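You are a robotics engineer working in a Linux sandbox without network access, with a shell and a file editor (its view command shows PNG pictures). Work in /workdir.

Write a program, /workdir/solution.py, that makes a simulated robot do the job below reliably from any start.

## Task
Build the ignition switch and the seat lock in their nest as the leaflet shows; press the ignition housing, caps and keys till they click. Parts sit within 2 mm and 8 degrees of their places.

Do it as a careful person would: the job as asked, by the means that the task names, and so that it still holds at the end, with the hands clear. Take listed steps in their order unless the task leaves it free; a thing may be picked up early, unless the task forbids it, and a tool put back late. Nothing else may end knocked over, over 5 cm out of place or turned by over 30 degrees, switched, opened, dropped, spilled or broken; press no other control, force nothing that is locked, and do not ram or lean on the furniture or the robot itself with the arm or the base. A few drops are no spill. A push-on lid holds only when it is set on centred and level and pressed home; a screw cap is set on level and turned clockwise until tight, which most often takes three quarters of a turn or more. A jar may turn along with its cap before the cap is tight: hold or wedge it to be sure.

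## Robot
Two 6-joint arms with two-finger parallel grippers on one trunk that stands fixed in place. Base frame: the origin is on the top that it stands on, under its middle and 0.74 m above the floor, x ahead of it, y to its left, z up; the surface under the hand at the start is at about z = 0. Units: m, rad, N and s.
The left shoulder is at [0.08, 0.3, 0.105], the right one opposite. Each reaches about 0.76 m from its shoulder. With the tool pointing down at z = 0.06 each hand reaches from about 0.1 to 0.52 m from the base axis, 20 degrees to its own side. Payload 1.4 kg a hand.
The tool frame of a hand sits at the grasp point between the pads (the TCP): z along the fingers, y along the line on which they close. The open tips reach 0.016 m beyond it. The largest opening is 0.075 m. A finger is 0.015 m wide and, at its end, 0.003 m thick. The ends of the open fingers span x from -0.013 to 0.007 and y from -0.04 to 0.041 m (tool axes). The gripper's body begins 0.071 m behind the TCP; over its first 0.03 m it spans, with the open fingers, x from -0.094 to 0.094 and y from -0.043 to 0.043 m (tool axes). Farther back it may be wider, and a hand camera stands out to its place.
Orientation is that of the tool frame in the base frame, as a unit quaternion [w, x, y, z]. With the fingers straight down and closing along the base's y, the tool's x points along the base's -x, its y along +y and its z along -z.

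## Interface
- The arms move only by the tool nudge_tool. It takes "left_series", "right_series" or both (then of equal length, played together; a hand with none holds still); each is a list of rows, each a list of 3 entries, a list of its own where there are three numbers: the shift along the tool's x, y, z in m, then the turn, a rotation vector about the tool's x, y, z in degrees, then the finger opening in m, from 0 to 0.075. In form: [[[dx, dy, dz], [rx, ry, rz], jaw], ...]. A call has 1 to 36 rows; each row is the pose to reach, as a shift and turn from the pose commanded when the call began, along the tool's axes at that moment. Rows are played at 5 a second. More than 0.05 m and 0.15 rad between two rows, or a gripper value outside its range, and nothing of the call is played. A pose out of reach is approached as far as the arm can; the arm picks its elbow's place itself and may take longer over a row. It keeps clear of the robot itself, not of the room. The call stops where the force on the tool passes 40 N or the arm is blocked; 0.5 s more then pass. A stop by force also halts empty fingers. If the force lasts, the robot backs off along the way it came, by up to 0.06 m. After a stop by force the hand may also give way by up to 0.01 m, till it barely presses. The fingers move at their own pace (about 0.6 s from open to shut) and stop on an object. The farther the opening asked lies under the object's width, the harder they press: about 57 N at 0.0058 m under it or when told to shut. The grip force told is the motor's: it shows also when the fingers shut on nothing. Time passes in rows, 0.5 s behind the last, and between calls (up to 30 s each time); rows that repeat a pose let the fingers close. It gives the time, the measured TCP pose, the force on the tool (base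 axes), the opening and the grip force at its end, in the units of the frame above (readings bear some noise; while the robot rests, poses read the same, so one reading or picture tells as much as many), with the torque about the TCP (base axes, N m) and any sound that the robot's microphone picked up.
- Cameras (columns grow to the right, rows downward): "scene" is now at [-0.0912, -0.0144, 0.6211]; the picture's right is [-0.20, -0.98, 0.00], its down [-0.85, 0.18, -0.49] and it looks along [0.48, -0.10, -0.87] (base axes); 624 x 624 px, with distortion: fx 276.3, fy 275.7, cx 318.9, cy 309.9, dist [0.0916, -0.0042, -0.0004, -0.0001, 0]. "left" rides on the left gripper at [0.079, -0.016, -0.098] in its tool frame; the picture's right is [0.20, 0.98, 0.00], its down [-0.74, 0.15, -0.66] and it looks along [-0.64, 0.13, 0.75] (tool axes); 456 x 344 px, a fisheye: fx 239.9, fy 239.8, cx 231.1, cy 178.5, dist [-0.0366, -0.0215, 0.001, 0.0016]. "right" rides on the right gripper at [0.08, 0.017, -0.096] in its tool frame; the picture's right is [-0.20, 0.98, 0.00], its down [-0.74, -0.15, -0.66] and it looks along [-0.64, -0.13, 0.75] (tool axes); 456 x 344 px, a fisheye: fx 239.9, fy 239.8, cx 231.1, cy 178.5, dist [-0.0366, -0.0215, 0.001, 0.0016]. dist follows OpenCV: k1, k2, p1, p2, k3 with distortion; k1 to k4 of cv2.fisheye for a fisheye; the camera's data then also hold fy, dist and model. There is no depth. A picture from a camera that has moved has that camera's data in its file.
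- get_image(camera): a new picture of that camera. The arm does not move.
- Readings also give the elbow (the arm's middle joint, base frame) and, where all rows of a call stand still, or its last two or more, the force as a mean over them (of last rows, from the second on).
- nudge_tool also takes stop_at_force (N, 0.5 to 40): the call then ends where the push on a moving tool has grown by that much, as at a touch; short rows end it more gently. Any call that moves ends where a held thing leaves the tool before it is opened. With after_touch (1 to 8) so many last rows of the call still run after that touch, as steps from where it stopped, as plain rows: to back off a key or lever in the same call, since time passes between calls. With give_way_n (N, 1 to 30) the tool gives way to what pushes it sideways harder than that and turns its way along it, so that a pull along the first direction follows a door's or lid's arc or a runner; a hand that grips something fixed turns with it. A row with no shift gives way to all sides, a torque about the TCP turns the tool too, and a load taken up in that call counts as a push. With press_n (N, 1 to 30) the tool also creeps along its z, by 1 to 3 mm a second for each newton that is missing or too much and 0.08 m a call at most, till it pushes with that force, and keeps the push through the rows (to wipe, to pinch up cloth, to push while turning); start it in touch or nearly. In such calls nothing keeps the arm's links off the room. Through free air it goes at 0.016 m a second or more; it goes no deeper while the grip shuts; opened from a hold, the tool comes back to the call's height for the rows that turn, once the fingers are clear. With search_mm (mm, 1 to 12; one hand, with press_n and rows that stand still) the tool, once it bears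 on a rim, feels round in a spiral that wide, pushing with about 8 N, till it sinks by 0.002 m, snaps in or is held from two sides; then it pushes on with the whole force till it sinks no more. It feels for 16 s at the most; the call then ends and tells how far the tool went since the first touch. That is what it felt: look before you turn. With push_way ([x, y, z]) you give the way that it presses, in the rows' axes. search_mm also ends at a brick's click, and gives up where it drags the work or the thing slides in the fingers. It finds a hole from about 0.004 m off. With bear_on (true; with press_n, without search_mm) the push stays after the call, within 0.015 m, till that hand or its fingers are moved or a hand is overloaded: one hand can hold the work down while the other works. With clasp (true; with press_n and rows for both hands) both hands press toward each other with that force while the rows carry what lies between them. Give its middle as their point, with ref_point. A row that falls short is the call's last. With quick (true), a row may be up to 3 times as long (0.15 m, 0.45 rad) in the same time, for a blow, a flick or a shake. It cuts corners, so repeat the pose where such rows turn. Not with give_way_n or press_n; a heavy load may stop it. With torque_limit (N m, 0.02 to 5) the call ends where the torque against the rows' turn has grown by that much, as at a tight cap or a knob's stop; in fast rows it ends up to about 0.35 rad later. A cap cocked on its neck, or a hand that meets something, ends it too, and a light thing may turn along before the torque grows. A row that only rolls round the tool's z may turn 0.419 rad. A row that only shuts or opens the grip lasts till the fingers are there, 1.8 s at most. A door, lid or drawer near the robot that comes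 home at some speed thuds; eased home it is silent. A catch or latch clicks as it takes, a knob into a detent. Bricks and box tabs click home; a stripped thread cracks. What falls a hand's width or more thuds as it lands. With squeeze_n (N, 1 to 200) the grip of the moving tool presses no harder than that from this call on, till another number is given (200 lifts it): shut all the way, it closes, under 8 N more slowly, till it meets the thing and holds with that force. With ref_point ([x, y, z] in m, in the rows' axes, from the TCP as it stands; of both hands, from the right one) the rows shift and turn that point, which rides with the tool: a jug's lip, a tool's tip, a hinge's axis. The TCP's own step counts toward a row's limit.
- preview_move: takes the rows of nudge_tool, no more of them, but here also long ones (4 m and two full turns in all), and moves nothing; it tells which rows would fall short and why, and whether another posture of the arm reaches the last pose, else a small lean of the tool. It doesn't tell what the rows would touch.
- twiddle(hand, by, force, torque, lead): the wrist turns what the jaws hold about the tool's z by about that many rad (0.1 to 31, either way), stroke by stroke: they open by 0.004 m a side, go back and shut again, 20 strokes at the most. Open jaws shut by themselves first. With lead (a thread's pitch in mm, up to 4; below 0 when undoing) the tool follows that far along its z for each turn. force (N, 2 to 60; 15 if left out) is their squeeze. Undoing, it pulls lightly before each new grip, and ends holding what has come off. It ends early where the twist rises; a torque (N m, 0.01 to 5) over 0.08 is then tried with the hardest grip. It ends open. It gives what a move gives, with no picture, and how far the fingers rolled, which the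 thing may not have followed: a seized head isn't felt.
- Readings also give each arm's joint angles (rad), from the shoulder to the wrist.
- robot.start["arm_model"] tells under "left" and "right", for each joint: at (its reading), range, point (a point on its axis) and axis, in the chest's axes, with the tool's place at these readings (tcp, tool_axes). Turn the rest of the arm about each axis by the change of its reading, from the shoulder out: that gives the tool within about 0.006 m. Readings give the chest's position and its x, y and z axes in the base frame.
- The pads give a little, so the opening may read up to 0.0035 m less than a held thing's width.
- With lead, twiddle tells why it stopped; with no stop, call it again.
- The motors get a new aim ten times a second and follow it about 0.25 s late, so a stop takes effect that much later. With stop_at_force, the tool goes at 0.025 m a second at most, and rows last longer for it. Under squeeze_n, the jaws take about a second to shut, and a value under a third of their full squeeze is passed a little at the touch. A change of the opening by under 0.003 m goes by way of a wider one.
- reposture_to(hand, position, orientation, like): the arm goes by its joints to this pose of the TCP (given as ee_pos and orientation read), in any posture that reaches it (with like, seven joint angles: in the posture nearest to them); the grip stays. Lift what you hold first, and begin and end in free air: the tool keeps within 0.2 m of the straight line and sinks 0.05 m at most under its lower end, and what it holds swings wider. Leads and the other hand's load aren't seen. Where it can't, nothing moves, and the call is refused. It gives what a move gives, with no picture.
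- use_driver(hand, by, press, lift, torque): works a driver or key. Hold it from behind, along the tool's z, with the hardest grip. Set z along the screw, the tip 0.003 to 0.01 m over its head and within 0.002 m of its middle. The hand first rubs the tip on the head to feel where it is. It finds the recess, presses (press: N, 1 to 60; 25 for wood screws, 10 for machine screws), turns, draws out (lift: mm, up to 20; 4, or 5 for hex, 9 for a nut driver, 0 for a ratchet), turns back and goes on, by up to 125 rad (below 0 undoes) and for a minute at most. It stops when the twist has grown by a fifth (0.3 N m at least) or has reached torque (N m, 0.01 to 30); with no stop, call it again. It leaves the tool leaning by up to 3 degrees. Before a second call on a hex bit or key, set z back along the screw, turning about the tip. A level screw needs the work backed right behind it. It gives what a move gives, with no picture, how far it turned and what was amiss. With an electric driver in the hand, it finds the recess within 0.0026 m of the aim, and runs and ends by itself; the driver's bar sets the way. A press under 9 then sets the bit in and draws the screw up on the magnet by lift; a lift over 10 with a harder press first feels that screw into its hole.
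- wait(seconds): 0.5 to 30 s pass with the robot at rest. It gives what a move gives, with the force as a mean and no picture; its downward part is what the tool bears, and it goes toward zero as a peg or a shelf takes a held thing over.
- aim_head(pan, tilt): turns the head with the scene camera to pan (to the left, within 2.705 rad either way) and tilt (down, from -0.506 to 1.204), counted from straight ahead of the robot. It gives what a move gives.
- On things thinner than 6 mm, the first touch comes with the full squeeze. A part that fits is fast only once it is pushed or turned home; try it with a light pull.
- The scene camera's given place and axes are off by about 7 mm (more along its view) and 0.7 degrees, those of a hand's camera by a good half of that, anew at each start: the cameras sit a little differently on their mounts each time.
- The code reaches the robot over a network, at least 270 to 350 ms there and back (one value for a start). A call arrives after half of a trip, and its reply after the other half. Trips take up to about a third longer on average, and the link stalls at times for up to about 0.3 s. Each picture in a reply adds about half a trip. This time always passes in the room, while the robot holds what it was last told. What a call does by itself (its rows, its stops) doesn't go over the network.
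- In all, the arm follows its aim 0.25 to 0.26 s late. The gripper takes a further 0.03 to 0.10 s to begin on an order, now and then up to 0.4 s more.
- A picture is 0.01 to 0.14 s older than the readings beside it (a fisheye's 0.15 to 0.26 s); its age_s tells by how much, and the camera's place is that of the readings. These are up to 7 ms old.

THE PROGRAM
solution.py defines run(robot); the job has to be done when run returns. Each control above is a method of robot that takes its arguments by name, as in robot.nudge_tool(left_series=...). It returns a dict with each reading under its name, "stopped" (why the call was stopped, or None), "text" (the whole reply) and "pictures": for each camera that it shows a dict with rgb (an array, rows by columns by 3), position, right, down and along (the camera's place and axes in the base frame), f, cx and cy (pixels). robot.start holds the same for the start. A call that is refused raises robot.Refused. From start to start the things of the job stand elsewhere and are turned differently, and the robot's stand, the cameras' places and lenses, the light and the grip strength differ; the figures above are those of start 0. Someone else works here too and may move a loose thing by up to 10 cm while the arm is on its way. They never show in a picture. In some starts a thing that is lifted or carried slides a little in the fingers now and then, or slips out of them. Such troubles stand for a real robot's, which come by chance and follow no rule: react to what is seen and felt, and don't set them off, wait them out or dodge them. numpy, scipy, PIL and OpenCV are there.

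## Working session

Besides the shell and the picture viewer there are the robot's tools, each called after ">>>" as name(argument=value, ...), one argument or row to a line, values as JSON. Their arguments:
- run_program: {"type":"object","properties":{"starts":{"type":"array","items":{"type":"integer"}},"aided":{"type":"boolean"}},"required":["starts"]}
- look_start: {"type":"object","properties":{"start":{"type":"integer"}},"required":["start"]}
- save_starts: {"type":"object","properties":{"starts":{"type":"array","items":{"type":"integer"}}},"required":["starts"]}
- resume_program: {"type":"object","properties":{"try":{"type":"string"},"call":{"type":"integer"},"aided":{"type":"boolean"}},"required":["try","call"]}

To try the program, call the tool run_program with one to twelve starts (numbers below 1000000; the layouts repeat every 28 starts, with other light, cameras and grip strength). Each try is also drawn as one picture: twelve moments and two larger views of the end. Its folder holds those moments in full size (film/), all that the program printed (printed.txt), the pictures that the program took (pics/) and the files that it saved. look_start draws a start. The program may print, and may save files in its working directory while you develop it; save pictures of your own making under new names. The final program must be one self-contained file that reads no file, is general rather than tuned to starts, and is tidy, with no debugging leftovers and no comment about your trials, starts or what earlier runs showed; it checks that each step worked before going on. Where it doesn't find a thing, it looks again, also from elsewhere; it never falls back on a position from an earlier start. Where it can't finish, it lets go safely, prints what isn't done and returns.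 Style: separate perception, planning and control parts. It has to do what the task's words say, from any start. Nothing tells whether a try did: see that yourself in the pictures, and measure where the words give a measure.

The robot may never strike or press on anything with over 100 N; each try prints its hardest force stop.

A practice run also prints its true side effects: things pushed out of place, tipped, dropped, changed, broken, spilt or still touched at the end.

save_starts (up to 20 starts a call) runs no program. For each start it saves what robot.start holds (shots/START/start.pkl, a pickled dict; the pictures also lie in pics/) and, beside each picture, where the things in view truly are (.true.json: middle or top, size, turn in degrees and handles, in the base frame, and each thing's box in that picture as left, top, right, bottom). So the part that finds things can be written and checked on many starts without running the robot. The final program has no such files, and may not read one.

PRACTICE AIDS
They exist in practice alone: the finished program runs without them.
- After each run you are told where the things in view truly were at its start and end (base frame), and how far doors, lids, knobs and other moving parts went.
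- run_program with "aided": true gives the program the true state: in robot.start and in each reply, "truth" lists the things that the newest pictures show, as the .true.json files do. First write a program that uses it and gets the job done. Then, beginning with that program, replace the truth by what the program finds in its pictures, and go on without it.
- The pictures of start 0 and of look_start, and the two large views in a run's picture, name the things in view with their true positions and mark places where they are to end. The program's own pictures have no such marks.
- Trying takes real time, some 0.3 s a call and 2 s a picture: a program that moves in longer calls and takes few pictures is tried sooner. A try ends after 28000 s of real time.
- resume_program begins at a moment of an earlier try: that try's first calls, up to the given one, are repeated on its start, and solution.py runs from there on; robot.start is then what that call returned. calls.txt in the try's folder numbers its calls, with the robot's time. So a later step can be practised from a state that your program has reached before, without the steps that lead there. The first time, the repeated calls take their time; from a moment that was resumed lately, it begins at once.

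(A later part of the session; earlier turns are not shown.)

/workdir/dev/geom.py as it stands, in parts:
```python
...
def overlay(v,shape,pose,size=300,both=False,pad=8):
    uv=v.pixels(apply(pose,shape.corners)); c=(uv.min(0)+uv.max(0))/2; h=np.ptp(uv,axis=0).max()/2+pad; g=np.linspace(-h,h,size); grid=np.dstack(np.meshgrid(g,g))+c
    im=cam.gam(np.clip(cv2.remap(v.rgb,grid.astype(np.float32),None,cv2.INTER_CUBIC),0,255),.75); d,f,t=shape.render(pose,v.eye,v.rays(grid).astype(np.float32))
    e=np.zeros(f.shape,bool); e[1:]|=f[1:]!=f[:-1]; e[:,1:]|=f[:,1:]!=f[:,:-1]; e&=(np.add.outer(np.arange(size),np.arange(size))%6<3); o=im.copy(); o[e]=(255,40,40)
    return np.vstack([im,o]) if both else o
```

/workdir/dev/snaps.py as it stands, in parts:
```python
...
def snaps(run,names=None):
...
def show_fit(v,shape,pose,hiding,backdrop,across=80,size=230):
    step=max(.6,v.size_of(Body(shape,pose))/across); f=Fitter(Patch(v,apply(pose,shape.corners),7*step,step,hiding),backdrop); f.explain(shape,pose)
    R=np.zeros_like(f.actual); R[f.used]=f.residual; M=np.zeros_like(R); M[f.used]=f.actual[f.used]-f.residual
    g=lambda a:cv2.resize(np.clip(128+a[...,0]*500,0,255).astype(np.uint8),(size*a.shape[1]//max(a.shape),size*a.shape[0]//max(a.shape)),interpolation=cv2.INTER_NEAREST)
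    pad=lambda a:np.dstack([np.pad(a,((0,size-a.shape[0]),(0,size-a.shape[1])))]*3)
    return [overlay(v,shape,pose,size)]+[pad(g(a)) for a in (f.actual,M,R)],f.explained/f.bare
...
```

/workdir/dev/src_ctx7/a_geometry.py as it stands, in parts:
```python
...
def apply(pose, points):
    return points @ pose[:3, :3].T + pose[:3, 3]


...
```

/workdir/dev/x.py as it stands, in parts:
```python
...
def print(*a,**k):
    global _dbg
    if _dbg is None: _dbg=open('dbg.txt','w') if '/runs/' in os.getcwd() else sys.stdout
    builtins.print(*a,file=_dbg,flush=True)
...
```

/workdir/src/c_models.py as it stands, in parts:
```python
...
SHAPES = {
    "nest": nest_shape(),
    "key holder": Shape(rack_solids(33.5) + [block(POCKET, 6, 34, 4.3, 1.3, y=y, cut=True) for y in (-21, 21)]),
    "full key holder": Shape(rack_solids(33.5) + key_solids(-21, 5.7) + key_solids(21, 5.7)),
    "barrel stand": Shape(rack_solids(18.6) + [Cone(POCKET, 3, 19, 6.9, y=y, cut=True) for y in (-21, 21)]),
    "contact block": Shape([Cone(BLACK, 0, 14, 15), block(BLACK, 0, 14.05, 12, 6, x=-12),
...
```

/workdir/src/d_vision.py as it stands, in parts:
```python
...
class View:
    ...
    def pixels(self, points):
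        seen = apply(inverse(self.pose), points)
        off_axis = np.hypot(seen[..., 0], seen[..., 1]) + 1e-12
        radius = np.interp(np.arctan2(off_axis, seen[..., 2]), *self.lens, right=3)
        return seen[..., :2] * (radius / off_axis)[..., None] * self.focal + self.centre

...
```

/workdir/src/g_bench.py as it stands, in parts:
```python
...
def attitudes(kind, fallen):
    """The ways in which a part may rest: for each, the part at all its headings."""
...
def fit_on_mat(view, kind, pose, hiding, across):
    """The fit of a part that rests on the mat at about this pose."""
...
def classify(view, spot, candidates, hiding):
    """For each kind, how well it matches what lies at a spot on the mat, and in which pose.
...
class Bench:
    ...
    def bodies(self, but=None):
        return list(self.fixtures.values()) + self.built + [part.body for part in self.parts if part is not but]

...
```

```bash
cd /workdir; cat src/h_planning.py
```

```text
# ======================================================================== planning: the job

# A part is free of what it goes into when it is depth above its home.
Step = namedtuple("Step", "name kind home depth clicks")
IGNITION, SEAT = 32 * MM, -42 * MM
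STEPS = [
    Step("contact block", "contact block", shift(0, IGNITION, 6 * MM), 6 * MM, False),
    Step("ignition housing", "ignition housing", shift(0, IGNITION, 20 * MM), 11 * MM, True),
    Step("seat lock housing", "seat housing", shift(0, SEAT, 6 * MM), 6 * MM, False),
    Step("ignition barrel", "barrel", shift(0, IGNITION, 23 * MM), 26 * MM, False),
    Step("seat lock barrel", "barrel", shift(0, SEAT, 9 * MM), 26 * MM, False),
    Step("black cap", "black cap", shift(0, IGNITION, 43 * MM), 12 * MM, True),
    Step("silver cap", "silver cap", shift(0, SEAT, 30 * MM), 11 * MM, True),
    Step("ignition key", "key", shift(0, IGNITION, 30 * MM), 28 * MM, True),
    Step("seat lock key", "key", shift(0, SEAT, 16 * MM), 28 * MM, True),
]


def ways_in(step):
    """Poses of a part on its way down into its home."""
    return [shift(z=height) @ step.home @ roll for height in np.arange(0, step.depth, 4 * MM) for roll in rolls_of(step.kind)]


def is_home(step, pose):
    """Whether a part that does not click is home at this pose."""
    height = pose[2, 3] - step.home[2, 3]
    askew = abs(wrap(heading(pose[:, 0]), 2 * np.pi / SYMMETRY[step.kind]))
    centred = flat_distance(pose, step.home) < 3 * MM and tilt_of(pose) < 6 * DEG
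    return centred and not step.clicks and height < (2.8 if askew < 6 * DEG else 1.2) * MM


HOVER = 45 * MM     # the hand comes down on a part, and leaves it, from this height
SLACK = 12 * MM     # the fingers then stand so much wider than the part


def downward(point, azimuth, lean):
    """A tool pose that points down at the point, leaning so that it looks along the azimuth."""
    return frame(origin=point) @ turn(Z, azimuth) @ turn(Y, np.pi - lean)


def lean_of(tools):
    return np.arctan2(-tools[..., 2, 0], -tools[..., 2, 2])


def low_camera(tools):
    """The cost of leaning so that the hand's camera looks flat along the table."""
    return 1.2 * np.maximum(-tools[:, 2, 0], 0)


# ======================================================================== planning: grips

# The pads close on a part over this width, in these directions (degrees), round a point (x, 0, z) of it.
# Only the first z is for a part that stands.
Hold = namedtuple("Hold", "width azimuths x zs")
ALL_ROUND = range(0, 360, 15)
HOLDS = {
    "contact block": [Hold(39, (90, 270), -4.5, (11.5, 5)), Hold(30, ALL_ROUND, 0, (11.5, 5))],
    "ignition housing": [Hold(28, ALL_ROUND, 0, (13.5, 17, 7))],
    "seat housing": [Hold(22, ALL_ROUND, 0, (19, 22, 4))],
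    "barrel": [Hold(15, ALL_ROUND, 0, (29,))],
    "black cap": [Hold(28, ALL_ROUND, 0, (9, 5))],
    "silver cap": [Hold(24, ALL_ROUND, 0, (9, 5))],
    "key": [Hold(6, (0, 180), 0, (40,)), Hold(22, (90, 270), 0, (41,))],
}

# Tool poses in the part's frame, before the fingers close and after, each with a cost.
Grips = namedtuple("Grips", "width reaches poses costs")


@cache
def finger_points(opening):
    """Points on the fingers' ends, and on their shanks."""
    solids = finger_shape(opening).solids
    return (np.vstack([solid.skin(4 * MM) for solid in solids[2::3]]),
            np.vstack([solid.skin(10 * MM) for solid in solids[0::3] + solids[1::3]]))


@cache
def grips_for(kind, upright):
    """All ways to hold a part.

    A fallen one is also taken from the side, and with the very tips.  One that stands
    may be taken with the hand canted, so that the pads tip it into line as they close.
    """
    leans, overlaps = (range(-50, 51, 10), (4,)) if upright else (range(-180, 180, 10), (4, 2, 0, -2))
    found = []
    for hold in HOLDS[kind]:
        width, ways = hold.width * MM, []
        tips = finger_points(width + 1.5 * MM)[0]
        cants = (0, -4.5 / hold.width, 4.5 / hold.width) if upright and kind != "key" else (0,)
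        for azimuth, lean, overlap, z in product(hold.azimuths, leans, overlaps, hold.zs[:1 if upright else None]):
            middle = downward(np.array([hold.x, 0, z]) * MM, azimuth * DEG, lean * DEG)
            back = shift(-MM, 0, (overlap - 16) * MM)
            if not SHAPES[kind].contains(apply(middle @ back @ shift(z=1.5 * MM), tips)).any():
                cost = 0.2 * (4 - overlap) + 0.5 * (hold is not HOLDS[kind][0]) + 0.5 * (z != hold.zs[0])
                ways += [(middle @ turn(X, cant) @ back, middle @ back, cost + 3 * bool(cant)) for cant in cants]
        found.append(Grips(width, *map(np.array, zip(*ways))))
    return found


# A part in a hand: its width and the fingers' opening on it; its pose in the tool's frame, as taken and as last seen;
# and the view that shows it as taken.
Load = namedtuple("Load", "arm kind width opening taken held view", defaults=[None])


# ======================================================================== planning: room to move

class Terrain(Grid):
    """The height of whatever stands at a place or near it."""

    MARGINS = (2, 6, 12, 24)    # in cells

    def __init__(self, hulls, edges):
        super().__init__(MM)
        height = np.ones(self.size, np.float32)
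        self.fill(height, np.array(list(product((-1, edges[1, 0]), edges[:, 1]))), 0)
        for hull in sorted(hulls, key=lambda hull: hull[:, 2].max()):
            self.fill(height, hull, hull[:, 2].max())
        self.heights = {}
        for before, margin in zip((0, *self.MARGINS), self.MARGINS):
            self.heights[margin] = height = cv2.dilate(height, self.disc(2 * MM), iterations=(margin - before) // 2)

    def room(self, poses, points, margin, floor=0.0):
        """For each pose, by how much the points clear all that lies within the margin below them."""
        rooms = [np.zeros(0)]
        for first in range(0, len(poses), 200):
            some = poses[first:first + 200].astype(np.float32)
            world = some[:, :3, :3] @ points.T.astype(np.float32) + some[:, :3, 3:]
            rows, columns = (np.clip((world[:, k] - self.low[k]) / self.cell + 0.5, 0, self.size[k] - 1).astype(int)
                             for k in range(2))
            rooms.append((world[:, 2] - np.maximum(self.heights[margin][rows, columns], floor)).min(1))
        return np.concatenate(rooms)


def cheapest_way(nodes, entries, exits, hazard):
    """The way from the first node to the second, each joined only to its own few; and its worst hazard."""
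    lengths = np.linalg.norm(nodes[:, None] - nodes, axis=2) + 1e-6
    joined = np.argsort(np.argsort(lengths, axis=1), axis=1) < (8 if len(nodes) > 25 else 25)
    joined[np.ix_(entries, exits)] = True
    first, second = np.nonzero(np.triu(joined | joined.T, 1)[2:]) + np.array([[2], [0]])
    counts = (lengths[first, second] / 0.04).astype(int) + 2
    hazards = hazard(np.vstack([np.linspace(*edge) for edge in zip(nodes[first], nodes[second], counts)]))
    costs, worst = np.zeros((2, *lengths.shape))
    for a, b, along in zip(first, second, np.split(hazards, np.cumsum(counts))):
        costs[a, b], worst[a, b] = lengths[a, b] * (1 + along.mean()), along.max()
    costs[0, entries], costs[1, exits] = lengths[0, entries], lengths[1, exits]
    before, way = dijkstra(costs, directed=False, indices=1, return_predecessors=True)[1], [0]
    while way[-1] != 1:
        way.append(before[way[-1]])
    return list(nodes[way]), (worst + worst.T)[way[:-1], way[1:]].max()


class Planner:
    """Weighs poses and ways for the tools among the things on the bench."""

    BODY = np.vstack([solid.skin(18 * MM) for solid in SHAPES["gripper"].solids])
    CRAMPED = 2.5   # the cost of a posture so tight that the arm may refuse it
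    BARRED = 1000   # the hazard of a collision

    def __init__(self, bench, arms, shunned=(), but=None, caution=1.0):
        self.bench, self.arms, self.shunned, self.caution = bench, arms, shunned, caution
        plates = [hull for hull in mounting(bench.calibration) if hull[:, 2].max() < 0.12]
        self.terrain = Terrain(bench.hulls(but) + plates, bench.edges)

    def free_spots(self):
        """Spots on the mat with room all round."""
        spots = np.array(list(product(np.arange(-0.2, 0.16, 0.05), np.arange(-0.35, 0.36, 0.05))))
        poses, ring = np.array([shift(*spot) for spot in spots]), Cone(None, 0, 1, 35).corners
        return spots[self.terrain.room(poses, ring, 24) >= 0]

    def crowding(self, arm, joints, opening):
        """The cost of postures that bring an arm close to the robot, to the bench's sides, or to where it was stopped."""
        rods = [rod for other in self.arms if other is not arm for rod in other.chain.rods(other.rest)]
        sideways = apply(arm.calibration.footing(arm.hand), np.array(arm.chain.places(joints)[2:5]))[..., 1]
        right, left = self.bench.edges[:, 1]
        gap = np.minimum(arm.chain.clearance(joints, opening, rods),
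                         np.minimum(left - sideways, sideways - right).min(0) - 75 * MM)
        cost = sum((np.maximum(least * MM - gap, 0) / (scale * MM)) ** 2 for least, scale in ((35, 12), (8, 2)))
        return cost + sum(3 * np.exp(-((joints - stop) ** 2).sum(-1) / 0.04) for stop in arm.stops)

    def strain(self, arm, poses, opening, margin):
        """The joint angles for tool poses, and how awkward they are; endlessly so out of reach."""
        joints = arm.calibration.joints_for(poses, arm.stance)
        leeway = np.minimum(joints - arm.chain.low, arm.chain.high - joints).min(-1)
        elbow, roll = joints[..., 2], joints[..., 5]
        strain = 0.15 * roll ** 2 + np.maximum(0.9 - elbow, 0) + 3 * np.maximum(0.2 - leeway, 0)
        able = (leeway > margin) & (elbow > 0.42)
        strain[able] += self.crowding(arm, joints[able], opening)
        return joints, np.where(able & (strain < 6 * self.CRAMPED), strain, np.inf)

    def effort(self, arm, poses, width, lift=HOVER, travel=0.0):
        """The cost of coming down to each tool pose with the fingers round a width; endless where that cannot be."""
        joints, cost = self.strain(arm, poses, width + SLACK, 0.05 * self.caution)
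        if lift:
            lifted = self.strain(arm, shift(z=lift) @ poses, width + SLACK, 0.025 * self.caution)[1]
            cost = np.maximum(cost, lifted - 1)
        cost += 3 * np.abs(1 + poses[:, 2, 2]) ** 0.75 + 20 * poses[:, 2, 1] ** 2 + low_camera(poses)
        able = np.flatnonzero(np.isfinite(cost))
        cost[able] += travel * np.minimum(np.linalg.norm(joints[able] - arm.stance.joints, axis=1), 0.5)
        for pose in self.shunned:
            unlike = ((poses[able] - pose)[:, :3] / (0.5, 0.5, 0.5, 0.03)) ** 2
            cost[able] += 2 * np.exp(-unlike.sum((1, 2)))
        tips, shanks = finger_points(width + SLACK)
        tips = np.vstack([tips, finger_points(width)[0]])
        for points, margin, least, price in ((tips, 2, 0.5 * MM, np.inf), (shanks, 6, 3 * MM, np.inf),
                                             (self.BODY, 12, 4 * MM, np.inf), (tips, 6, 0.5 * MM, 0.5),
                                             (self.BODY, 24, 10 * MM, 1)):
            able = np.flatnonzero(np.isfinite(cost))
            cost[able[self.terrain.room(poses[able], points, margin) < least - 2 * MM * (1 - self.caution)]] += price
        return cost

    def first_possible(self, arm, poses):
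        """The first of the poses that the open hand can take, or None."""
        cost = self.effort(arm, np.array(poses), WIDE_OPEN - SLACK, lift=0)
        return next((pose for pose, price in zip(poses, cost) if price < 2 * self.CRAMPED), None)

    def rest_pose(self, arm):
        """Drawn in, and turned as far outward as there is room."""
        side = 1 if arm.hand == "left" else -1
        poses = [shift(*arm.foot[:2]) @ turn(Z, side * angle * DEG) @ downward((radius, 0, 0.12), 0, 0)
                 for angle in range(50, -31, -10) for radius in (0.2, 0.22)]
        roomy = self.terrain.room(np.array(poses), self.BODY, 24) > 0
        return self.first_possible(arm, [pose for pose, fine in zip(poses, roomy) if fine] + poses)

    def calibration_poses(self, arm):
        """Poses that show the nest with all of the arm's joints at various angles."""
        outward = turn(Z, heading(-arm.foot))
        for azimuth, height, lean, tip in ((0, 110, 8, 0), (40, 85, 0, 5), (-40, 85, 0, -5), (0, 70, -5, 0), (0, 90, 20, 0)):
            pose = self.first_possible(arm, [
                outward @ downward(np.array([ahead, 0, height]) * MM, azimuth * DEG, lean * DEG) @ turn(X, tip * DEG)
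                for ahead in range(20, -130, -10)])
            if pose is not None:
                yield pose

    def poses_round(self, spot):
        """An arm, and poses high over a spot from which its camera sees it from several sides."""
        options = []
        for arm in self.arms:
            outward = shift(*spot) @ turn(Z, heading(spot - arm.foot[:2]))
            poses = [self.first_possible(arm, [outward @ turn(Y, -lean * DEG) @ downward(Z * 0.11, side * angle * DEG, 0)
                                               for angle in (100, 80, 60) for lean in (-8, 0, 10, 20, 30, 40)])
                     for side in (-1, 0, 1)]
            options.append((arm, [pose for pose in poses if pose is not None]))
        return max(options, key=lambda option: len(option[1]) - 0.5 * option[0].resting)

    def viewpoint(self, spot):
        """The arm, if there is one, and the pose from which a hand camera best shows a spot."""
        poses = np.array([downward((*spot, 0), azimuth * DEG, lean * DEG) @ shift(x=aside, z=-back)
                          for azimuth in ALL_ROUND for lean in range(-30, 41, 10)
                          for aside, back in ((0.03, 0.075), (0.04, 0.1), (0.09, 0.11), (-0.03, 0.12))])
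        best = np.inf, None, None
        for arm in self.arms:
            eyes = (poses @ arm.calibration.mount(arm.hand))[:, :3, 3]
            cost = self.effort(arm, poses, WIDE_OPEN - SLACK, lift=0, travel=0.5)
            cost[self.terrain.room(poses, finger_points(WIDE_OPEN)[0], 24, 35 * MM) < 10 * MM] = np.inf
            sights = np.tile(np.eye(4), (len(poses), 1, 1))
            sights[:, :3, 2], sights[:, :2, 3] = eyes - (*spot, 0), spot
            cost += 2 * (self.terrain.room(sights, np.outer(np.linspace(0.1, 0.7, 20), Z), 12) < 0)
            cost += 15 * np.linalg.norm(sights[:, :3, 2], axis=1)
            if cost.min() < best[0]:
                best = cost.min(), arm, poses[cost.argmin()]
        return best[1:]

    def raised(self, arm, pose, opening):
        """Joint angles for the pose raised to several heights, leaning outward where it has to."""
        axis, found = unit(np.cross(pose[:3, 3] - arm.foot, Z)), []
        for height in np.unique(np.maximum((0.07, 0.09, 0.11, 0.13, 0.16), pose[2, 3])):
            point = np.append(pose[:2, 3], height)
            poses = np.array([frame(rotation(axis * lean * DEG) @ pose[:3, :3], point) for lean in range(0, 40, 4)])
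            joints, strain = self.strain(arm, poses, opening, 0.02)
            best = np.argmin(np.maximum(strain, self.CRAMPED))
            found += [joints[best]] * bool(np.isfinite(strain[best]))
        return found

    def hazard(self, arm, opening, load, joints):
        """For many sets of joint angles, how close the arm comes to things and to the robot."""
        low = [*finger_points(round(opening, 3)), *([apply(load.held, SHAPES[load.kind].corners)] if load else [])]
        room = partial(self.terrain.room, arm.poses_at(joints))
        near = sum(price * ((room(np.vstack(low), margin, 35 * MM) < over) | (room(self.BODY, margin) < over))
                   for margin, over, price in ((2, 3 * MM, self.BARRED), (12, 8 * MM, 30), (24, 15 * MM, 3)))
        return near + self.crowding(arm, joints, opening) ** 2

    def strewn(self, arm, start, end, count):
        """Postures round the way between two sets of joint angles, with the hand pointing down."""
        random = np.random.default_rng(len(self.shunned))
        shares = random.uniform(size=(count, 3)).repeat([1, 3, 2], axis=1)
        joints = start + shares * (end - start) + random.normal(0, 0.25, shares.shape)
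        joints = np.clip(joints, arm.chain.low + 0.05, arm.chain.high - 0.05)
        return joints[(arm.chain.pose(joints)[:, 2, 2] < -0.7) & (joints[:, 2] > 0.42)]

    def path(self, arm, goal, opening, load=None):
        """Rows of joint angles to a tool pose: up, across with room to spare, and down.  None if all ways are barred."""
        here, end = arm.stance.joints, arm.joints_for(goal)
        if flat_distance(arm.pose, goal) < 15 * MM and np.linalg.norm(end - here) < 0.3:
            return arm.rows([here, end])
        hazard = partial(self.hazard, arm, opening, load)
        ups, downs = self.raised(arm, arm.pose, opening) or [here], self.raised(arm, goal, opening) or [end]
        entries, exits = np.split(2 + np.arange(len(ups) + len(downs)), [len(ups)])
        unavoidable = max(hazard(np.array(ups)).min(), hazard(np.array(downs)).min())
        for count in (0, 150, 500):
            extra = self.strewn(arm, ups[0], downs[0], count)
            extra = extra[hazard(extra) < 3]
            for _ in range(2 if count else 1):      # the second round cuts corners
                way, worst = cheapest_way(np.vstack([here, end, ups, downs, extra]), entries, exits, hazard)
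                extra = np.linspace(way[1:-2], way[2:-1], 3, endpoint=False).reshape(-1, 6)[1:]
            if worst < unavoidable + 6:
                break
        return arm.rows(way) if worst < self.BARRED or hazard(np.array(ups)).min() >= self.BARRED else None


# ======================================================================== planning: a part's way home

# Where a part may be let go: in the nest, or on the mat for a new grip.
Place = namedtuple("Place", "pose depth in_nest cost")
Move = namedtuple("Move", "cost arm grips index place")


class Route:
    """Chooses the arm, the grip and the place for a part; by way of the mat if no grip does for both ends."""

    REGRIP = 4              # the cost of letting a part go and taking it anew
    LEANS = (42, 48)        # how far the hand may lean, in degrees, as it sets a part down on the mat
    NONE = Move(np.inf, None, None, None, None)

    def __init__(self, planner, step):
        self.planner, self.step, self.shape = planner, step, SHAPES[step.kind]

    def takes(self, pose, travel=0.0):
        """For each arm, the grips on a part at this pose with their costs."""
        takes = []
        for arm, grips in product(self.planner.arms, grips_for(self.step.kind, tilt_of(pose) < 8 * DEG)):
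            tools, costs = pose @ grips.reaches, np.full(len(grips.poses), np.inf)
            fair = (tools[:, 2, 2] < -0.6) & (np.abs(grips.poses[:, :3, 1] @ pose[2, :3]) < 0.2)
            costs[fair] = grips.costs[fair] + self.planner.effort(arm, tools[fair], grips.width, travel=travel)
            takes.append((arm, grips._replace(costs=costs)))
        return takes

    # ---- straight home

    def homes(self):
        """What does not click may drop the last bit by itself; a barrel can be turned in its bore with a second grip."""
        _, kind, home, depth, clicks = self.step
        period = 360 // SYMMETRY[kind]
        shorts, angles = ((3, 7, 11, 15), ALL_ROUND) if kind == "barrel" else ((0, 2, 4), range(0, 360, period))
        return [Place(shift(z=short * MM) @ home @ turn(Z, angle * DEG), depth - short * MM, True,
                      short * (0.1 if kind == "barrel" else 0.8) + self.REGRIP * (angle % period > 0))
                for short in shorts[:1 if clicks else None] for angle in angles]

    def direct(self, takes, best=NONE):
        """The cheapest move home, unless there is a better move already."""
        for place, (arm, grips) in product(sorted(self.homes(), key=lambda place: place.cost), takes):
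            hopeful = np.flatnonzero(grips.costs + place.cost < best.cost)
            if len(hopeful):
                tools = place.pose @ grips.poses[hopeful]
                costs = grips.costs[hopeful] + place.cost + low_camera(tools)
                costs += self.planner.effort(arm, tools, grips.width, place.depth + 14 * MM)
                if costs.min() < best.cost:
                    best = Move(costs.min(), arm, grips, hopeful[costs.argmin()], place)
        return best

    # ---- by way of the mat

    def setting(self, grips):
        """For grips: the fewest quarter turns from upright at which each sets the part down, and the lean for that."""
        sides = lean_of(grips)
        quarters = np.digitize(np.abs(sides), (75 * DEG, 145 * DEG) if self.step.kind != "key" else (0,))
        return quarters, sides - np.copysign(quarters * np.pi / 2, sides)

    def toppling(self, quarters, shortfall):
        """The cost of letting a part go while it is short of its attitude by an angle."""
        slender = self.step.kind == "barrel"
        return (shortfall / np.where((quarters == 1) | slender, 8 * DEG, 20 * DEG)) ** 2 + 6 * slender * (quarters != 1)

    def detours(self, grips):
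        """For each grip, a cautious guess at the cost of the whole way home by way of the mat."""
        quarters, leans = self.setting(grips.poses)
        shortfall = np.maximum(np.abs(leans) - self.LEANS[0] * DEG, 0)
        return grips.costs + self.toppling(quarters, shortfall) + 3 * self.REGRIP * (1 + quarters)

    def onward(self, pose):
        """What it costs to bring a part home from this pose."""
        takes = self.takes(pose)
        return self.direct(takes, self.NONE._replace(cost=min(self.detours(grips).min() for _, grips in takes))).cost

    def promising(self, takes):
        """A few grips, unlike each other, for a detour."""
        ranked = sorted(((cost, arm, grips, index) for arm, grips in takes
                         for index, cost in enumerate(self.detours(grips)) if np.isfinite(cost)), key=lambda each: each[0])
        chosen = []
        for _, arm, grips, index in ranked:
            if len(chosen) < 6 and all(np.abs(grips.poses[index] - other.poses[k]).max() > 0.5 for _, other, k in chosen):
                chosen.append((arm, grips, index))
        return chosen

    def stopovers(self, arm, grips, index, spots):
        """A few good places for a grip on the mat, each with the pose in which the part will settle there."""
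        grip, ways = grips.poses[index], []
        quarters, wanted = self.setting(grip)
        for lean, azimuth in product({np.clip(wanted, -most * DEG, most * DEG) for most in self.LEANS}, range(0, 360, 30)):
            let_go, settled = (resting(self.shape, frame((downward(X, azimuth * DEG, angle) @ inverse(grip))[:3, :3]), (0, 0))
                               for angle in (lean, wanted))
            cost = self.REGRIP + self.toppling(quarters, wanted - lean)
            ways += [(Place(shift(*spot) @ let_go, 0, False, cost), shift(*spot) @ settled) for spot in spots]
        costs = self.planner.effort(arm, np.array([place.pose for place, _ in ways]) @ grip, grips.width, 14 * MM)
        costs += [place.cost for place, _ in ways]
        ranked = np.argsort(costs + np.random.default_rng(0).uniform(0, 1.5, len(costs)))
        return [(ways[k][0]._replace(cost=costs[k]), ways[k][1]) for k in ranked[:6] if np.isfinite(costs[k])]

    def detour(self, takes, best=NONE):
        """The cheapest move to the mat, unless there is a better move already."""
        spots = self.planner.free_spots()
        for arm, grips, index in self.promising(takes):
            least = 2 + self.REGRIP * self.setting(grips.poses[index])[0]
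            for place, settled in self.stopovers(arm, grips, index, spots):
                cost = grips.costs[index] + place.cost
                if cost + least < best.cost and (cost := cost + self.onward(settled)) < best.cost:
                    best = Move(cost, arm, grips, index, place)
        return best

    # ---- the choice

    def best(self, takes):
        move = self.direct(takes)
        return move if move.cost < 2 * self.REGRIP else self.detour(takes, move)

    def pick(self, part):
        return self.best(self.takes(part.pose, travel=1.0))

    def put(self, load, homeward):
        grip = inverse(load.held)[None]
        takes = [(load.arm, Grips(load.width, grip, grip, np.zeros(1)))]
        return (self.best(takes) if homeward else self.detour(takes)).place or self.anywhere(load)

    def anywhere(self, load):
        """A place just over the mat for a part that is held so that it cannot be set down; or None."""
        height = max(18 * MM, apply(load.held, self.shape.corners)[:, 2].max())
        tools = np.array([downward((*spot, height), azimuth * DEG, 0)
                          for spot in self.planner.free_spots() for azimuth in range(0, 360, 30)]).reshape(-1, 4, 4)
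        costs = self.planner.effort(load.arm, tools, load.width)
        return Place(tools[costs.argmin()] @ load.held, 0, False, costs.min()) if np.isfinite(costs).any() else None
```

```bash
cd /workdir; cat dev/snaps.py; cat src/c_models.py | sed -n 1,75p
```

```text
from y import *
import rec,cam,glob,os
from geom import overlay
class _U(pickle.Unpickler):
    def find_class(s,m,n):
        if n=='Load': return _L
        return super().find_class(m,n)
class _L(Load):
    def __new__(c,*a): return Load(*a) if len(a)>=6 else Load(*a[:3],a[2]-2*MM,*a[3:])
def snaps(run,names=None):
    L=rec.read(run)
    off=0
    with open(f'/workdir/runs/{run}/snap.pk','rb') as f:
        while True:
            try: name,bench,m,args,truth,nest=_U(f).load()
            except Exception: return
            if names and name not in names: continue
            v=View(L[m['n']-off][2]['pictures'][m['stance'].hand]); v.__dict__.update(m); bench.calibration.place(v); v.run=run
            v.truth=[(KIND[t['name']],nest@axis_of(t),t['tilt'],apply(nest,np.array(t['centre']))) for t in (truth or []) if t['name'] in KIND]
            yield name,bench,v,args
def runs(pat): return sorted(os.path.basename(r) for r in glob.glob('/workdir/runs/'+pat) if os.path.exists(r+'/snap.pk'))
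def show_fit(v,shape,pose,hiding,backdrop,across=80,size=230):
    step=max(.6,v.size_of(Body(shape,pose))/across); f=Fitter(Patch(v,apply(pose,shape.corners),7*step,step,hiding),backdrop); f.explain(shape,pose)
    R=np.zeros_like(f.actual); R[f.used]=f.residual; M=np.zeros_like(R); M[f.used]=f.actual[f.used]-f.residual
    g=lambda a:cv2.resize(np.clip(128+a[...,0]*500,0,255).astype(np.uint8),(size*a.shape[1]//max(a.shape),size*a.shape[0]//max(a.shape)),interpolation=cv2.INTER_NEAREST)
    pad=lambda a:np.dstack([np.pad(a,((0,size-a.shape[0]),(0,size-a.shape[1])))]*3)
    return [overlay(v,shape,pose,size)]+[pad(g(a)) for a in (f.actual,M,R)],f.explained/f.bare
def locs(pat):
    "recorded fixture searches: run, bench, views, kind, name, likely, truth"
    for run in runs(pat):
        L=None
        for _,b,v0,(metas,kind,name,likely) in snaps(run,['locate']):
            L=L or rec.read(run); V=[]
            for m in metas:
                v=View(L[m['n']][2]['pictures'][m['stance'].hand]); v.__dict__.update(m); b.calibration.place(v); V.append(v)
            for n,(s,p) in list(b.fixtures.items()): b.fixtures[n]=Body(SHAPES[n],p)
            b.built=[Body(SHAPES[st.kind],x.pose) for st,x in zip(STEPS,b.built)]
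            T=[t for t in v0.truth if t[0]==kind]; T=min(T,key=lambda t:np.linalg.norm(t[3][:2]-(b.fixtures[name].pose[:2,3] if isinstance(name,str) else name))) if T else None
            yield run,b,V,kind,name,likely,T
BLACK = Paint((-0.21, 0.0), (-0.23, 0.0))
HOLLOW = Paint((-0.24, -0.04), (-0.27, -0.05))
FINGER = Paint((-0.38, 0.0), (-0.41, 0.07))
SLATE = Paint((-0.23, 0.0), (-0.15, 0.09))
CREAM = Paint((0.03, 0.34), (0.41, 0.83))
POCKET = Paint((0.0, 0.3), (-0.13, 0.12))
LABEL = Paint((0.13, 0.44), (0.14, 0.51))
SLOT = Paint((-0.04, 0.22), (0.01, 0.29))
STEEL = Paint((0.0, 0.1), (0.2, 0.35))
ZINC = Paint((0.0, 0.04), (0.1, 0.19))
BORE = Paint((-0.15, 0.0), (-0.2, -0.03))
GLINT = Paint((-0.08, 0.05), (0.28, 0.3))
CHROME = Paint((-0.06, 0.0), (0.02, 0.25))
GREASED = Paint((-0.17, 0.0), (-0.05, 0.34))
BRASS = Paint((-0.1, 0.6), (0.0, 0.8))
BLUE = Paint((-0.15, -0.44), (-0.08, -0.2))


def finger_shape(opening):
    """Both fingers in the tool's frame."""
    # z, the back and the front along x, the inner and the outer face along y
    sections = [(-66, -50, 7.4, 3.1, 24), (-47.3, -47.2, 7.4, 3.1, 21.9), (-7, -23.7, 7, 0.3, 6.4), (16, -4.7, 7, 0, 3)]
    solids = []
    for side in (1, -1):
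        levels = [(z, back, front, *sorted(side * (opening / MM / 2 + y) for y in faces))
                  for z, back, front, *faces in sections]
        solids += [Wedge(FINGER, a, b) for a, b in zip(levels, levels[1:])]
    return Shape(solids)


def screws(level, x, y):
    return [Cone(STEEL, level, level + 1.8, 4.3, 3, x=a * x, y=b * y) for a, b in product((-1, 1), repeat=2)]


def nest_shape():
    return Shape([
        block(SLATE, 0, 6.1, 42.2, 88.2), block(CREAM, 6.1, 12, 30, 70),
        block(LABEL, 6.1, 6.25, 4.9, 23.4, x=-36.1, y=32), block(LABEL, 6.1, 6.25, 4.9, 17.2, x=-36.1, y=-42),
        Cone(POCKET, 6.15, 12.01, 15.5, y=32, cut=True), block(POCKET, 6.15, 12.01, 12.3, 6.6, x=-12.3, y=32, cut=True),
        Cone(POCKET, 6.15, 12.01, 11.5, y=-42, cut=True), block(POCKET, 6.15, 12.01, 8.8, 4.6, x=8.8, y=-42, cut=True),
        Cone(STEEL, 12, 29.7, 2.3, y=10), Cone(STEEL, 12, 29.7, 2.3, y=54), *screws(6.1, 35.2, 81.2)])


def rack_solids(height):
    return [block(SLATE, 0, 3, 17.2, 53.1), block(CREAM, 3, height, 17.1, 38.2)] + screws(3, 10, 46.2)


def bevelled(paint, edge, z0, z1, radius, bevel):
    """A cylinder whose upper edge is broken."""
    return [Cone(paint, z0, z1 - bevel, radius), Cone(edge, z1 - bevel, z1 - 0.02, radius, radius - bevel),
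            Cone(paint, z1 - 1, z1, radius - bevel - 0.02)]


def housing_solids(radius, shoulder, neck):
    return bevelled(ZINC, GLINT, 0, shoulder, radius, 0.8) + bevelled(ZINC, GLINT, shoulder, 29, neck, 0.7) + [
        Cone(BORE, 2, 29, 7, cut=True), Cone(GLINT, 27.5, 29.01, 7, 7.75, cut=True)]


def ear_solids(z0, z1, reach, radius, hole):
    return [block(ZINC, z0, z1 - 0.01, radius, reach)] + [
        solid for y in (-reach, reach)
        for solid in (Cone(ZINC, z0, z1, radius, y=y), Cone(HOLLOW, z0 - 0.1, z1 + 0.1, hole, y=y, cut=True))]


def cap_solids(paint, edge, radius, height, hole):
    return bevelled(paint, edge, 0, height, radius, 0.9) + [
        Cone(HOLLOW, -0.1, height - 3, radius - 2.6, cut=True), Cone(paint, height - 3.1, height, hole, cut=True),
        Cone(edge, height - 0.5, height + 0.01, hole, hole + 0.5, cut=True)]


def key_solids(y=0, foot=0):
    # z, half the width, half the thickness
    blade = (0, 0.8, 1), (4, 3.5, 1), (28.4, 3.5, 1)
    bow = (28.4, 8.2, 2.5), (32.3, 11.1, 2.8), (48.5, 11.1, 2.8), (50.6, 8.6, 2.5)
    solids = []
```

```bash
cd /workdir; sed -n 60,260p src/d_vision.py
```

```text
        return seen @ self.pose[:3, :3].T

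    def on_level(self, pixels, height):
        rays = self.rays(pixels)
        return self.eye + rays * (height - self.eye[2]) / np.minimum(rays[..., 2:], -1e-3)

    def size_of(self, body):
        """How many pixels across the body appears."""
        return np.ptp(self.pixels(apply(body.pose, body.shape.corners)), axis=0).max()

    def shows(self, point, border=0):
        u, v = self.pixels(point)
        rows, columns = self.valid.shape
        return border <= u < columns - border and border <= v < rows - border and self.valid[int(v), int(u)] > 0


class Patch:
    """The part of a view round some points, on a grid of the given step."""

    def __init__(self, view, points, margin, step, hiding=()):
        pixels = view.pixels(points)
        size = np.array(view.valid.shape[::-1])
        self.low = np.clip(pixels.min(0) - margin, -20, size - 10)
        self.step, self.view = step, view
        high = np.clip(pixels.max(0) + margin, self.low + 12 * step, size + 20)
        self.grid = np.dstack(np.meshgrid(*(np.arange(a, b, step) for a, b in zip(self.low, high))))
        self.rays = view.rays(self.grid).astype(np.float32)
        self.tones = sample(blur(view.tones, 0.45 * step) if step > 1.2 else view.tones, self.grid)
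        valid = sample(view.valid, self.grid) > 0.99
        for body in hiding:
            valid &= body.shape.render(body.pose, view.eye, self.rays)[1] < 0
        self.valid = cv2.erode(valid.astype(np.float32), np.ones((2 * int(np.ceil(2 / step)) + 1,) * 2))

    def detail(self, image, sigma):
        """The image less its surroundings, judged from the valid pixels alone."""
        valid = self.valid[..., None]
        return (image - blur(image * valid, sigma) / (blur(valid, sigma) + 1e-3)) * valid


Match = namedtuple("Match", "score pose")
score_of = attrgetter("score")


def best_match(view, shape, poses, reach, hiding=(), across=28, toll=0.0):
    """Slides a rendering of each pose over the view by up to reach pixels, which costs the toll; the best one.

    The score is 1 for a perfect likeness.  The pose is moved sideways as seen from the camera.
    """
    points = np.vstack([apply(pose, shape.corners) for pose in poses])
    step = max(0.8, view.size_of(Body(shape, poses[0])) / across)
    model = Patch(view, points, 5 * step, step)
    model.valid[:] = 1
    slack = int(np.ceil(reach / step))
    seen = Patch(view, points, (5 + slack) * step, step, hiding)
    actual = seen.detail(blur(seen.tones, 0.6), 4)
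    if any(a < m for a, m in zip(actual.shape, model.tones.shape)):
        return Match(-1, poses[0])
    power = (actual ** 2).sum(2)
    best = Match(-1, poses[0])
    for pose in poses:
        _, face, tones = shape.render(pose, view.eye, model.rays)
        support = cv2.dilate((face >= 0).astype(np.float32), np.ones((5, 5)))
        expected = model.detail(blur(tones, np.hypot(0.6, 0.8 / step)), 4) * support[..., None]
        energy = (expected ** 2).sum(2)
        shared, found, visible = (cv2.matchTemplate(a, b, cv2.TM_CCORR)
                                  for a, b in ((actual, expected), (power, support), (seen.valid, energy)))
        score = 2 * shared / (found + visible + 0.2 * (energy.sum() - visible) + 1e-6)
        moves = seen.low - model.low + np.dstack(np.indices(score.shape)[::-1]) * step
        _, top, _, where = cv2.minMaxLoc(score - toll * (moves ** 2).sum(2) / reach ** 2)
        if top > best.score:
            middle = apply(pose, shape.middle)
            ray = view.rays(view.pixels(middle) + moves[where[::-1]])
            moved = view.eye + ray * np.linalg.norm(middle - view.eye) - middle
            best = Match(top, frame(origin=moved) @ pose)
    return best


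Fit = namedtuple("Fit", "pose information likeness visible")


class Fitter:
    """Fits a shape's pose to a patch, in front of known bodies; each face's tone may differ from its paint."""

    SHARPNESS = 0.8         # blur of the lens, in pixels
    SURROUND = 3.0          # tones are compared with their surroundings over so many grid steps
    PAINT_SPREAD = 0.2
    SHEEN = 0.4             # how much a tone may vary across its face, against the paint's spread
    NOISE = 0.02
    CORRELATION = 12        # so many neighbouring pixels count as one reading

    def __init__(self, patch, backdrop=()):
        self.patch = patch
        self.sigma = np.hypot(0.6, self.SHARPNESS / patch.step)
        self.actual = patch.detail(blur(patch.tones, 0.6), self.SURROUND)
        along_u, along_v = np.gradient(patch.rays, axis=1), np.gradient(patch.rays, axis=0)
        area = (np.cross(along_u, along_v) * patch.rays).sum(2, keepdims=True) + 1e-12
        self.dual = np.cross(along_v, patch.rays) / area, np.cross(patch.rays, along_u) / area
        size = patch.valid.shape
        self.far_depth, self.far_face = np.full(size, 9, np.float32), np.full(size, -1)
        self.far_tones = np.zeros((*size, 2), np.float32)
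        for number, body in enumerate(backdrop, 1):
            depth, face, tones = body.shape.render(body.pose, patch.view.eye, patch.rays)
            nearer = depth < self.far_depth
            self.far_depth[nearer], self.far_tones[nearer] = depth[nearer], tones[nearer]
            self.far_face[nearer] = face[nearer] + 200 * number

    def _layers(self, face):
        """For each face that matters its mask, and for the larger ones two ramps across it."""
        counts = np.bincount(face[self.used] + 1, minlength=2)[1:]
        self.faces = np.argsort(-counts)[:min(30, max(1, (counts >= 3).sum()))]
        masks = (face[..., None] == self.faces).astype(np.float32)
        layers, large = [masks], masks[..., :max(1, min(12, (counts >= 30).sum()))]
        for ramp in np.indices(face.shape, np.float32)[..., None]:
            area = large.sum((0, 1)) + 1e-6
            ramp = (ramp - (ramp * large).sum((0, 1)) / area) * large
            layers.append(ramp * self.SHEEN / np.sqrt((ramp ** 2).sum((0, 1)) / area + 1))
        return np.dstack(layers)

    def explain(self, shape, pose):
        """Renders the shape and chooses the faces' tones; keeps what the pose step needs."""
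        patch = self.patch
        depth, face, tones = shape.render(pose, patch.view.eye, patch.rays)
        self.body = (face >= 0) & (depth < self.far_depth + 0.3 * MM)
        self.depth = np.where(self.body, depth, 9).astype(np.float32)
        covered = cv2.dilate(((face >= 0) & ~self.body).astype(np.float32), np.ones((3, 3)))
        self.used = cv2.dilate(self.body.astype(np.float32), np.ones((5, 5))) * patch.valid > covered
        tones = np.where(self.body[..., None], tones, self.far_tones)
        layers = blur(np.dstack([tones, self._layers(np.where(self.body, face, self.far_face))]), self.sigma)
        detail = patch.detail(layers, self.SURROUND)[self.used]
        actual, self.basis = self.actual[self.used], detail[:, 2:]
        stiffness = np.eye(self.basis.shape[1]) * self.CORRELATION * (self.NOISE / self.PAINT_SPREAD) ** 2
        self.weight = np.ones(len(actual), np.float32)
        for _ in range(2):
            self.inverse = np.linalg.inv((self.basis.T * self.weight) @ self.basis + stiffness)
            self.repaint = self.inverse @ ((self.basis.T * self.weight) @ (actual - detail[:, :2]))
            self.residual = actual - detail[:, :2] - self.basis @ self.repaint
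            error = (self.residual ** 2).sum(1)
            self.noise = np.median(np.append(error, 0)) + self.NOISE ** 2 / 4
            self.weight = 1 / (1 + error / (9 * self.noise))
        self.image = (layers[..., :2] + layers[..., 2:] @ self.repaint).astype(np.float32)
        behind = self.far_tones + (self.far_face[..., None] == self.faces) @ self.repaint[:len(self.faces)]
        self.behind = blur(behind.astype(np.float32), self.sigma)
        self.bare = ((actual - patch.detail(self.behind, self.SURROUND)[self.used]) ** 2).sum() + 1e-6
        self.explained = self.bare - error.sum()

    def credit(self, shape, pose):
        """How much detail the shape explains, less the cost of repainting it."""
        self.explain(shape, pose)
        return self.explained - (self.repaint ** 2).sum() * self.CORRELATION * (self.NOISE / self.PAINT_SPREAD) ** 2

    def gain(self, shape, pose):
        """The credit as a share of all the patch's detail."""
        return self.credit(shape, pose) / ((self.actual ** 2).sum() + 1e-6)

    def slopes(self, pose):
        """How the used pixels change with a twist of the pose in its own axes."""
        patch = self.patch
        depth = cv2.erode(self.depth, np.ones((5, 5)))[..., None]
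        free = 1 - blur(self.body.astype(np.float32), self.sigma)[..., None]
        pull = sum((np.gradient(self.image, axis=axis) - free * np.gradient(self.behind, axis=axis))[..., None]
                   * (dual / depth)[:, :, None] for axis, dual in zip((1, 0), self.dual)) @ pose[:3, :3]
        points = apply(inverse(pose), patch.view.eye + patch.rays * np.minimum(depth, 1))
        slopes = -np.concatenate([pull, np.cross(points[:, :, None], pull)], -1)
        slopes = slopes.reshape(*depth.shape[:2], 12).astype(np.float32)
        return patch.detail(slopes, self.SURROUND)[self.used].reshape(-1, 2, 6)

    def normal_equations(self, slopes):
        matrix, vector = 0, 0
        for channel in range(2):
            weighted = slopes[:, channel].T.astype(float) * self.weight
            coupling = weighted @ self.basis
            matrix += weighted @ slopes[:, channel] - coupling @ self.inverse @ coupling.T
            vector += weighted @ self.residual[:, channel]
        scale = 1 / (self.noise * self.CORRELATION)
        return matrix * scale, vector * scale


def fit_pose(view, shape, pose, spread, hiding=(), backdrop=(), start=None, across=(30, 70), misfit=np.zeros((6, 6))):
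    """Refines a pose that is known to within spread (six numbers, or a covariance, in its own axes).

    The misfit is the covariance of the errors in turn and distance that remain in any picture because the
    shape is not exact; they leave the shape's place in the picture as it is.
    """
    prior = np.linalg.inv(spread if np.ndim(spread) == 2 else np.diag(np.square(spread)))
    found = pose if start is None else start
    for size in across:
        step = max(0.6, view.size_of(Body(shape, found)) / size)
        fitter = Fitter(Patch(view, apply(found, shape.corners), 7 * step, step, hiding), backdrop)
        for _ in range(4):
            fitter.explain(shape, found)
            matrix, vector = fitter.normal_equations(fitter.slopes(found))
            sideways = np.vstack([skew(apply(inverse(found), view.eye) - shape.middle), np.zeros((3, 3))])
            in_place = np.eye(6) - sideways @ np.linalg.pinv(sideways.T @ matrix @ sideways, 1e-9) @ sideways.T @ matrix
            trust = np.linalg.inv(np.eye(6) + matrix @ in_place @ misfit @ in_place.T)
            matrix, vector = trust @ matrix, trust @ vector
            change = np.linalg.solve(matrix + prior, vector - prior @ untwist(inverse(pose) @ found))
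            found = found @ twist(change)
            if change @ (matrix + prior) @ change < 0.5:
                break
    visible = (fitter.body * fitter.patch.valid).sum() / (fitter.body.sum() + 1)
    return Fit(found, matrix, fitter.explained / fitter.bare, visible)
```

```bash
cd /workdir; sed -n 75,102p src/c_models.py; cat > dev/h1.py <<'E'
from snaps import *
rows=[]
want=set(map(int,sys.argv[2:])); done=set()
for name,b,v,args in snaps(sys.argv[1],['examine','pinpoint']):
    if v.n not in want or v.n in done: continue
    done.add(v.n)
    if name=='examine':
        m=classify(v,args[0],[('barrel',w) for w in attitudes('barrel',True)],v.fingers+b.bodies()); pose=m['barrel'].pose
    else: pose=args[0].pose
    fit=fit_on_mat(v,'barrel',pose,v.fingers,(40,80))
    ims,l=show_fit(v,SHAPES['barrel'],fit.pose,v.fingers,(),size=200)
    raw=overlay(v,SHAPES['barrel'],fit.pose,200)
    px=v.pixels(apply(fit.pose,SHAPES['barrel'].middle)).astype(int); r=45
    crop=cv2.resize(np.pad(v.rgb.astype(np.uint8),((r,r),(r,r),(0,0)))[px[1]:px[1]+2*r,px[0]:px[0]+2*r],(200,200),interpolation=cv2.INTER_CUBIC)
    rows.append(np.hstack([crop]+ims)); print(v.n,name,round(l,2),round(fit.likeness,2),round(fit.visible,2))
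cv2.imwrite('/tmp/a.png',np.vstack(rows)[...,::-1])
E
cd dev; python h1.py 025_start3 392 400 406 409 450
```

```text
    solids = []
    for paint, sections in ((STEEL, blade), (BLACK, bow)):
        levels = [(foot + z, -wide, wide, y - thick, y + thick) for z, wide, thick in sections]
        solids += [Wedge(paint, a, b) for a, b in zip(levels, levels[1:])]
    return solids


# Each part stands on z = 0 round its own z axis, and is turned as it is to sit in the nest.
SHAPES = {
    "nest": nest_shape(),
    "key holder": Shape(rack_solids(33.5) + [block(POCKET, 6, 34, 4.3, 1.3, y=y, cut=True) for y in (-21, 21)]),
    "full key holder": Shape(rack_solids(33.5) + key_solids(-21, 5.7) + key_solids(21, 5.7)),
    "barrel stand": Shape(rack_solids(18.6) + [Cone(POCKET, 3, 19, 6.9, y=y, cut=True) for y in (-21, 21)]),
    "contact block": Shape([Cone(BLACK, 0, 14, 15), block(BLACK, 0, 14.05, 12, 6, x=-12),
                            Cone(CREAM, 14, 19, 10), block(SLOT, 15.5, 20, 2.2, 4.3, cut=True)]
                           + [block(BRASS, 3.5, 10.5, 0.3, 1.5, x=-24, y=y) for y in (-2.9, 2.9)]),
    "ignition housing": Shape(housing_solids(14.05, 22, 10.7) + ear_solids(0, 5, 22, 7.3, 3.35)),
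    "seat housing": Shape(housing_solids(11, 23, 9.25) + ear_solids(9.4, 11.9, 15.4, 5.35, 2.6)
                          + [block(ZINC, 0, 12.2, 4.5, 4, x=12.5)]),
    "barrel": Shape([block(GREASED, 0, 3, 1.5, 4), Cone(GREASED, 3, 29.4, 6.2), Cone(BLUE, 29.4, 32.4, 7.5),
                     Cone(GREASED, 32.4, 34, 6.7), block(HOLLOW, 28, 35, 4, 1.27, cut=True)]),
    "black cap": Shape(cap_solids(BLACK, BLACK, 14.1, 16, 5.85)),
    "silver cap": Shape(cap_solids(CHROME, GLINT, 12.1, 15, 5.45)),
    "key": Shape(key_solids()),
    "leaflet": Shape([block(LABEL, 0, 13.5 * step, 97 - 3.9 * step, 212, x=90 + 3.9 * step) for step in range(1, 21)]),
    "gripper": Shape([block(FINGER, -101, -71, 47, 65, x=-47), block(FINGER, -125, -71, 50, 43, x=50),
                      block(FINGER, -250, -101, 45, 45, x=-44)]),
}
392 examine 0.65 0.64 1.0
400 examine 0.58 0.58 1.0
406 examine 0.47 0.47 1.0
409 pinpoint 0.27 0.27 1.0
450 examine 0.52 0.52 1.0
```

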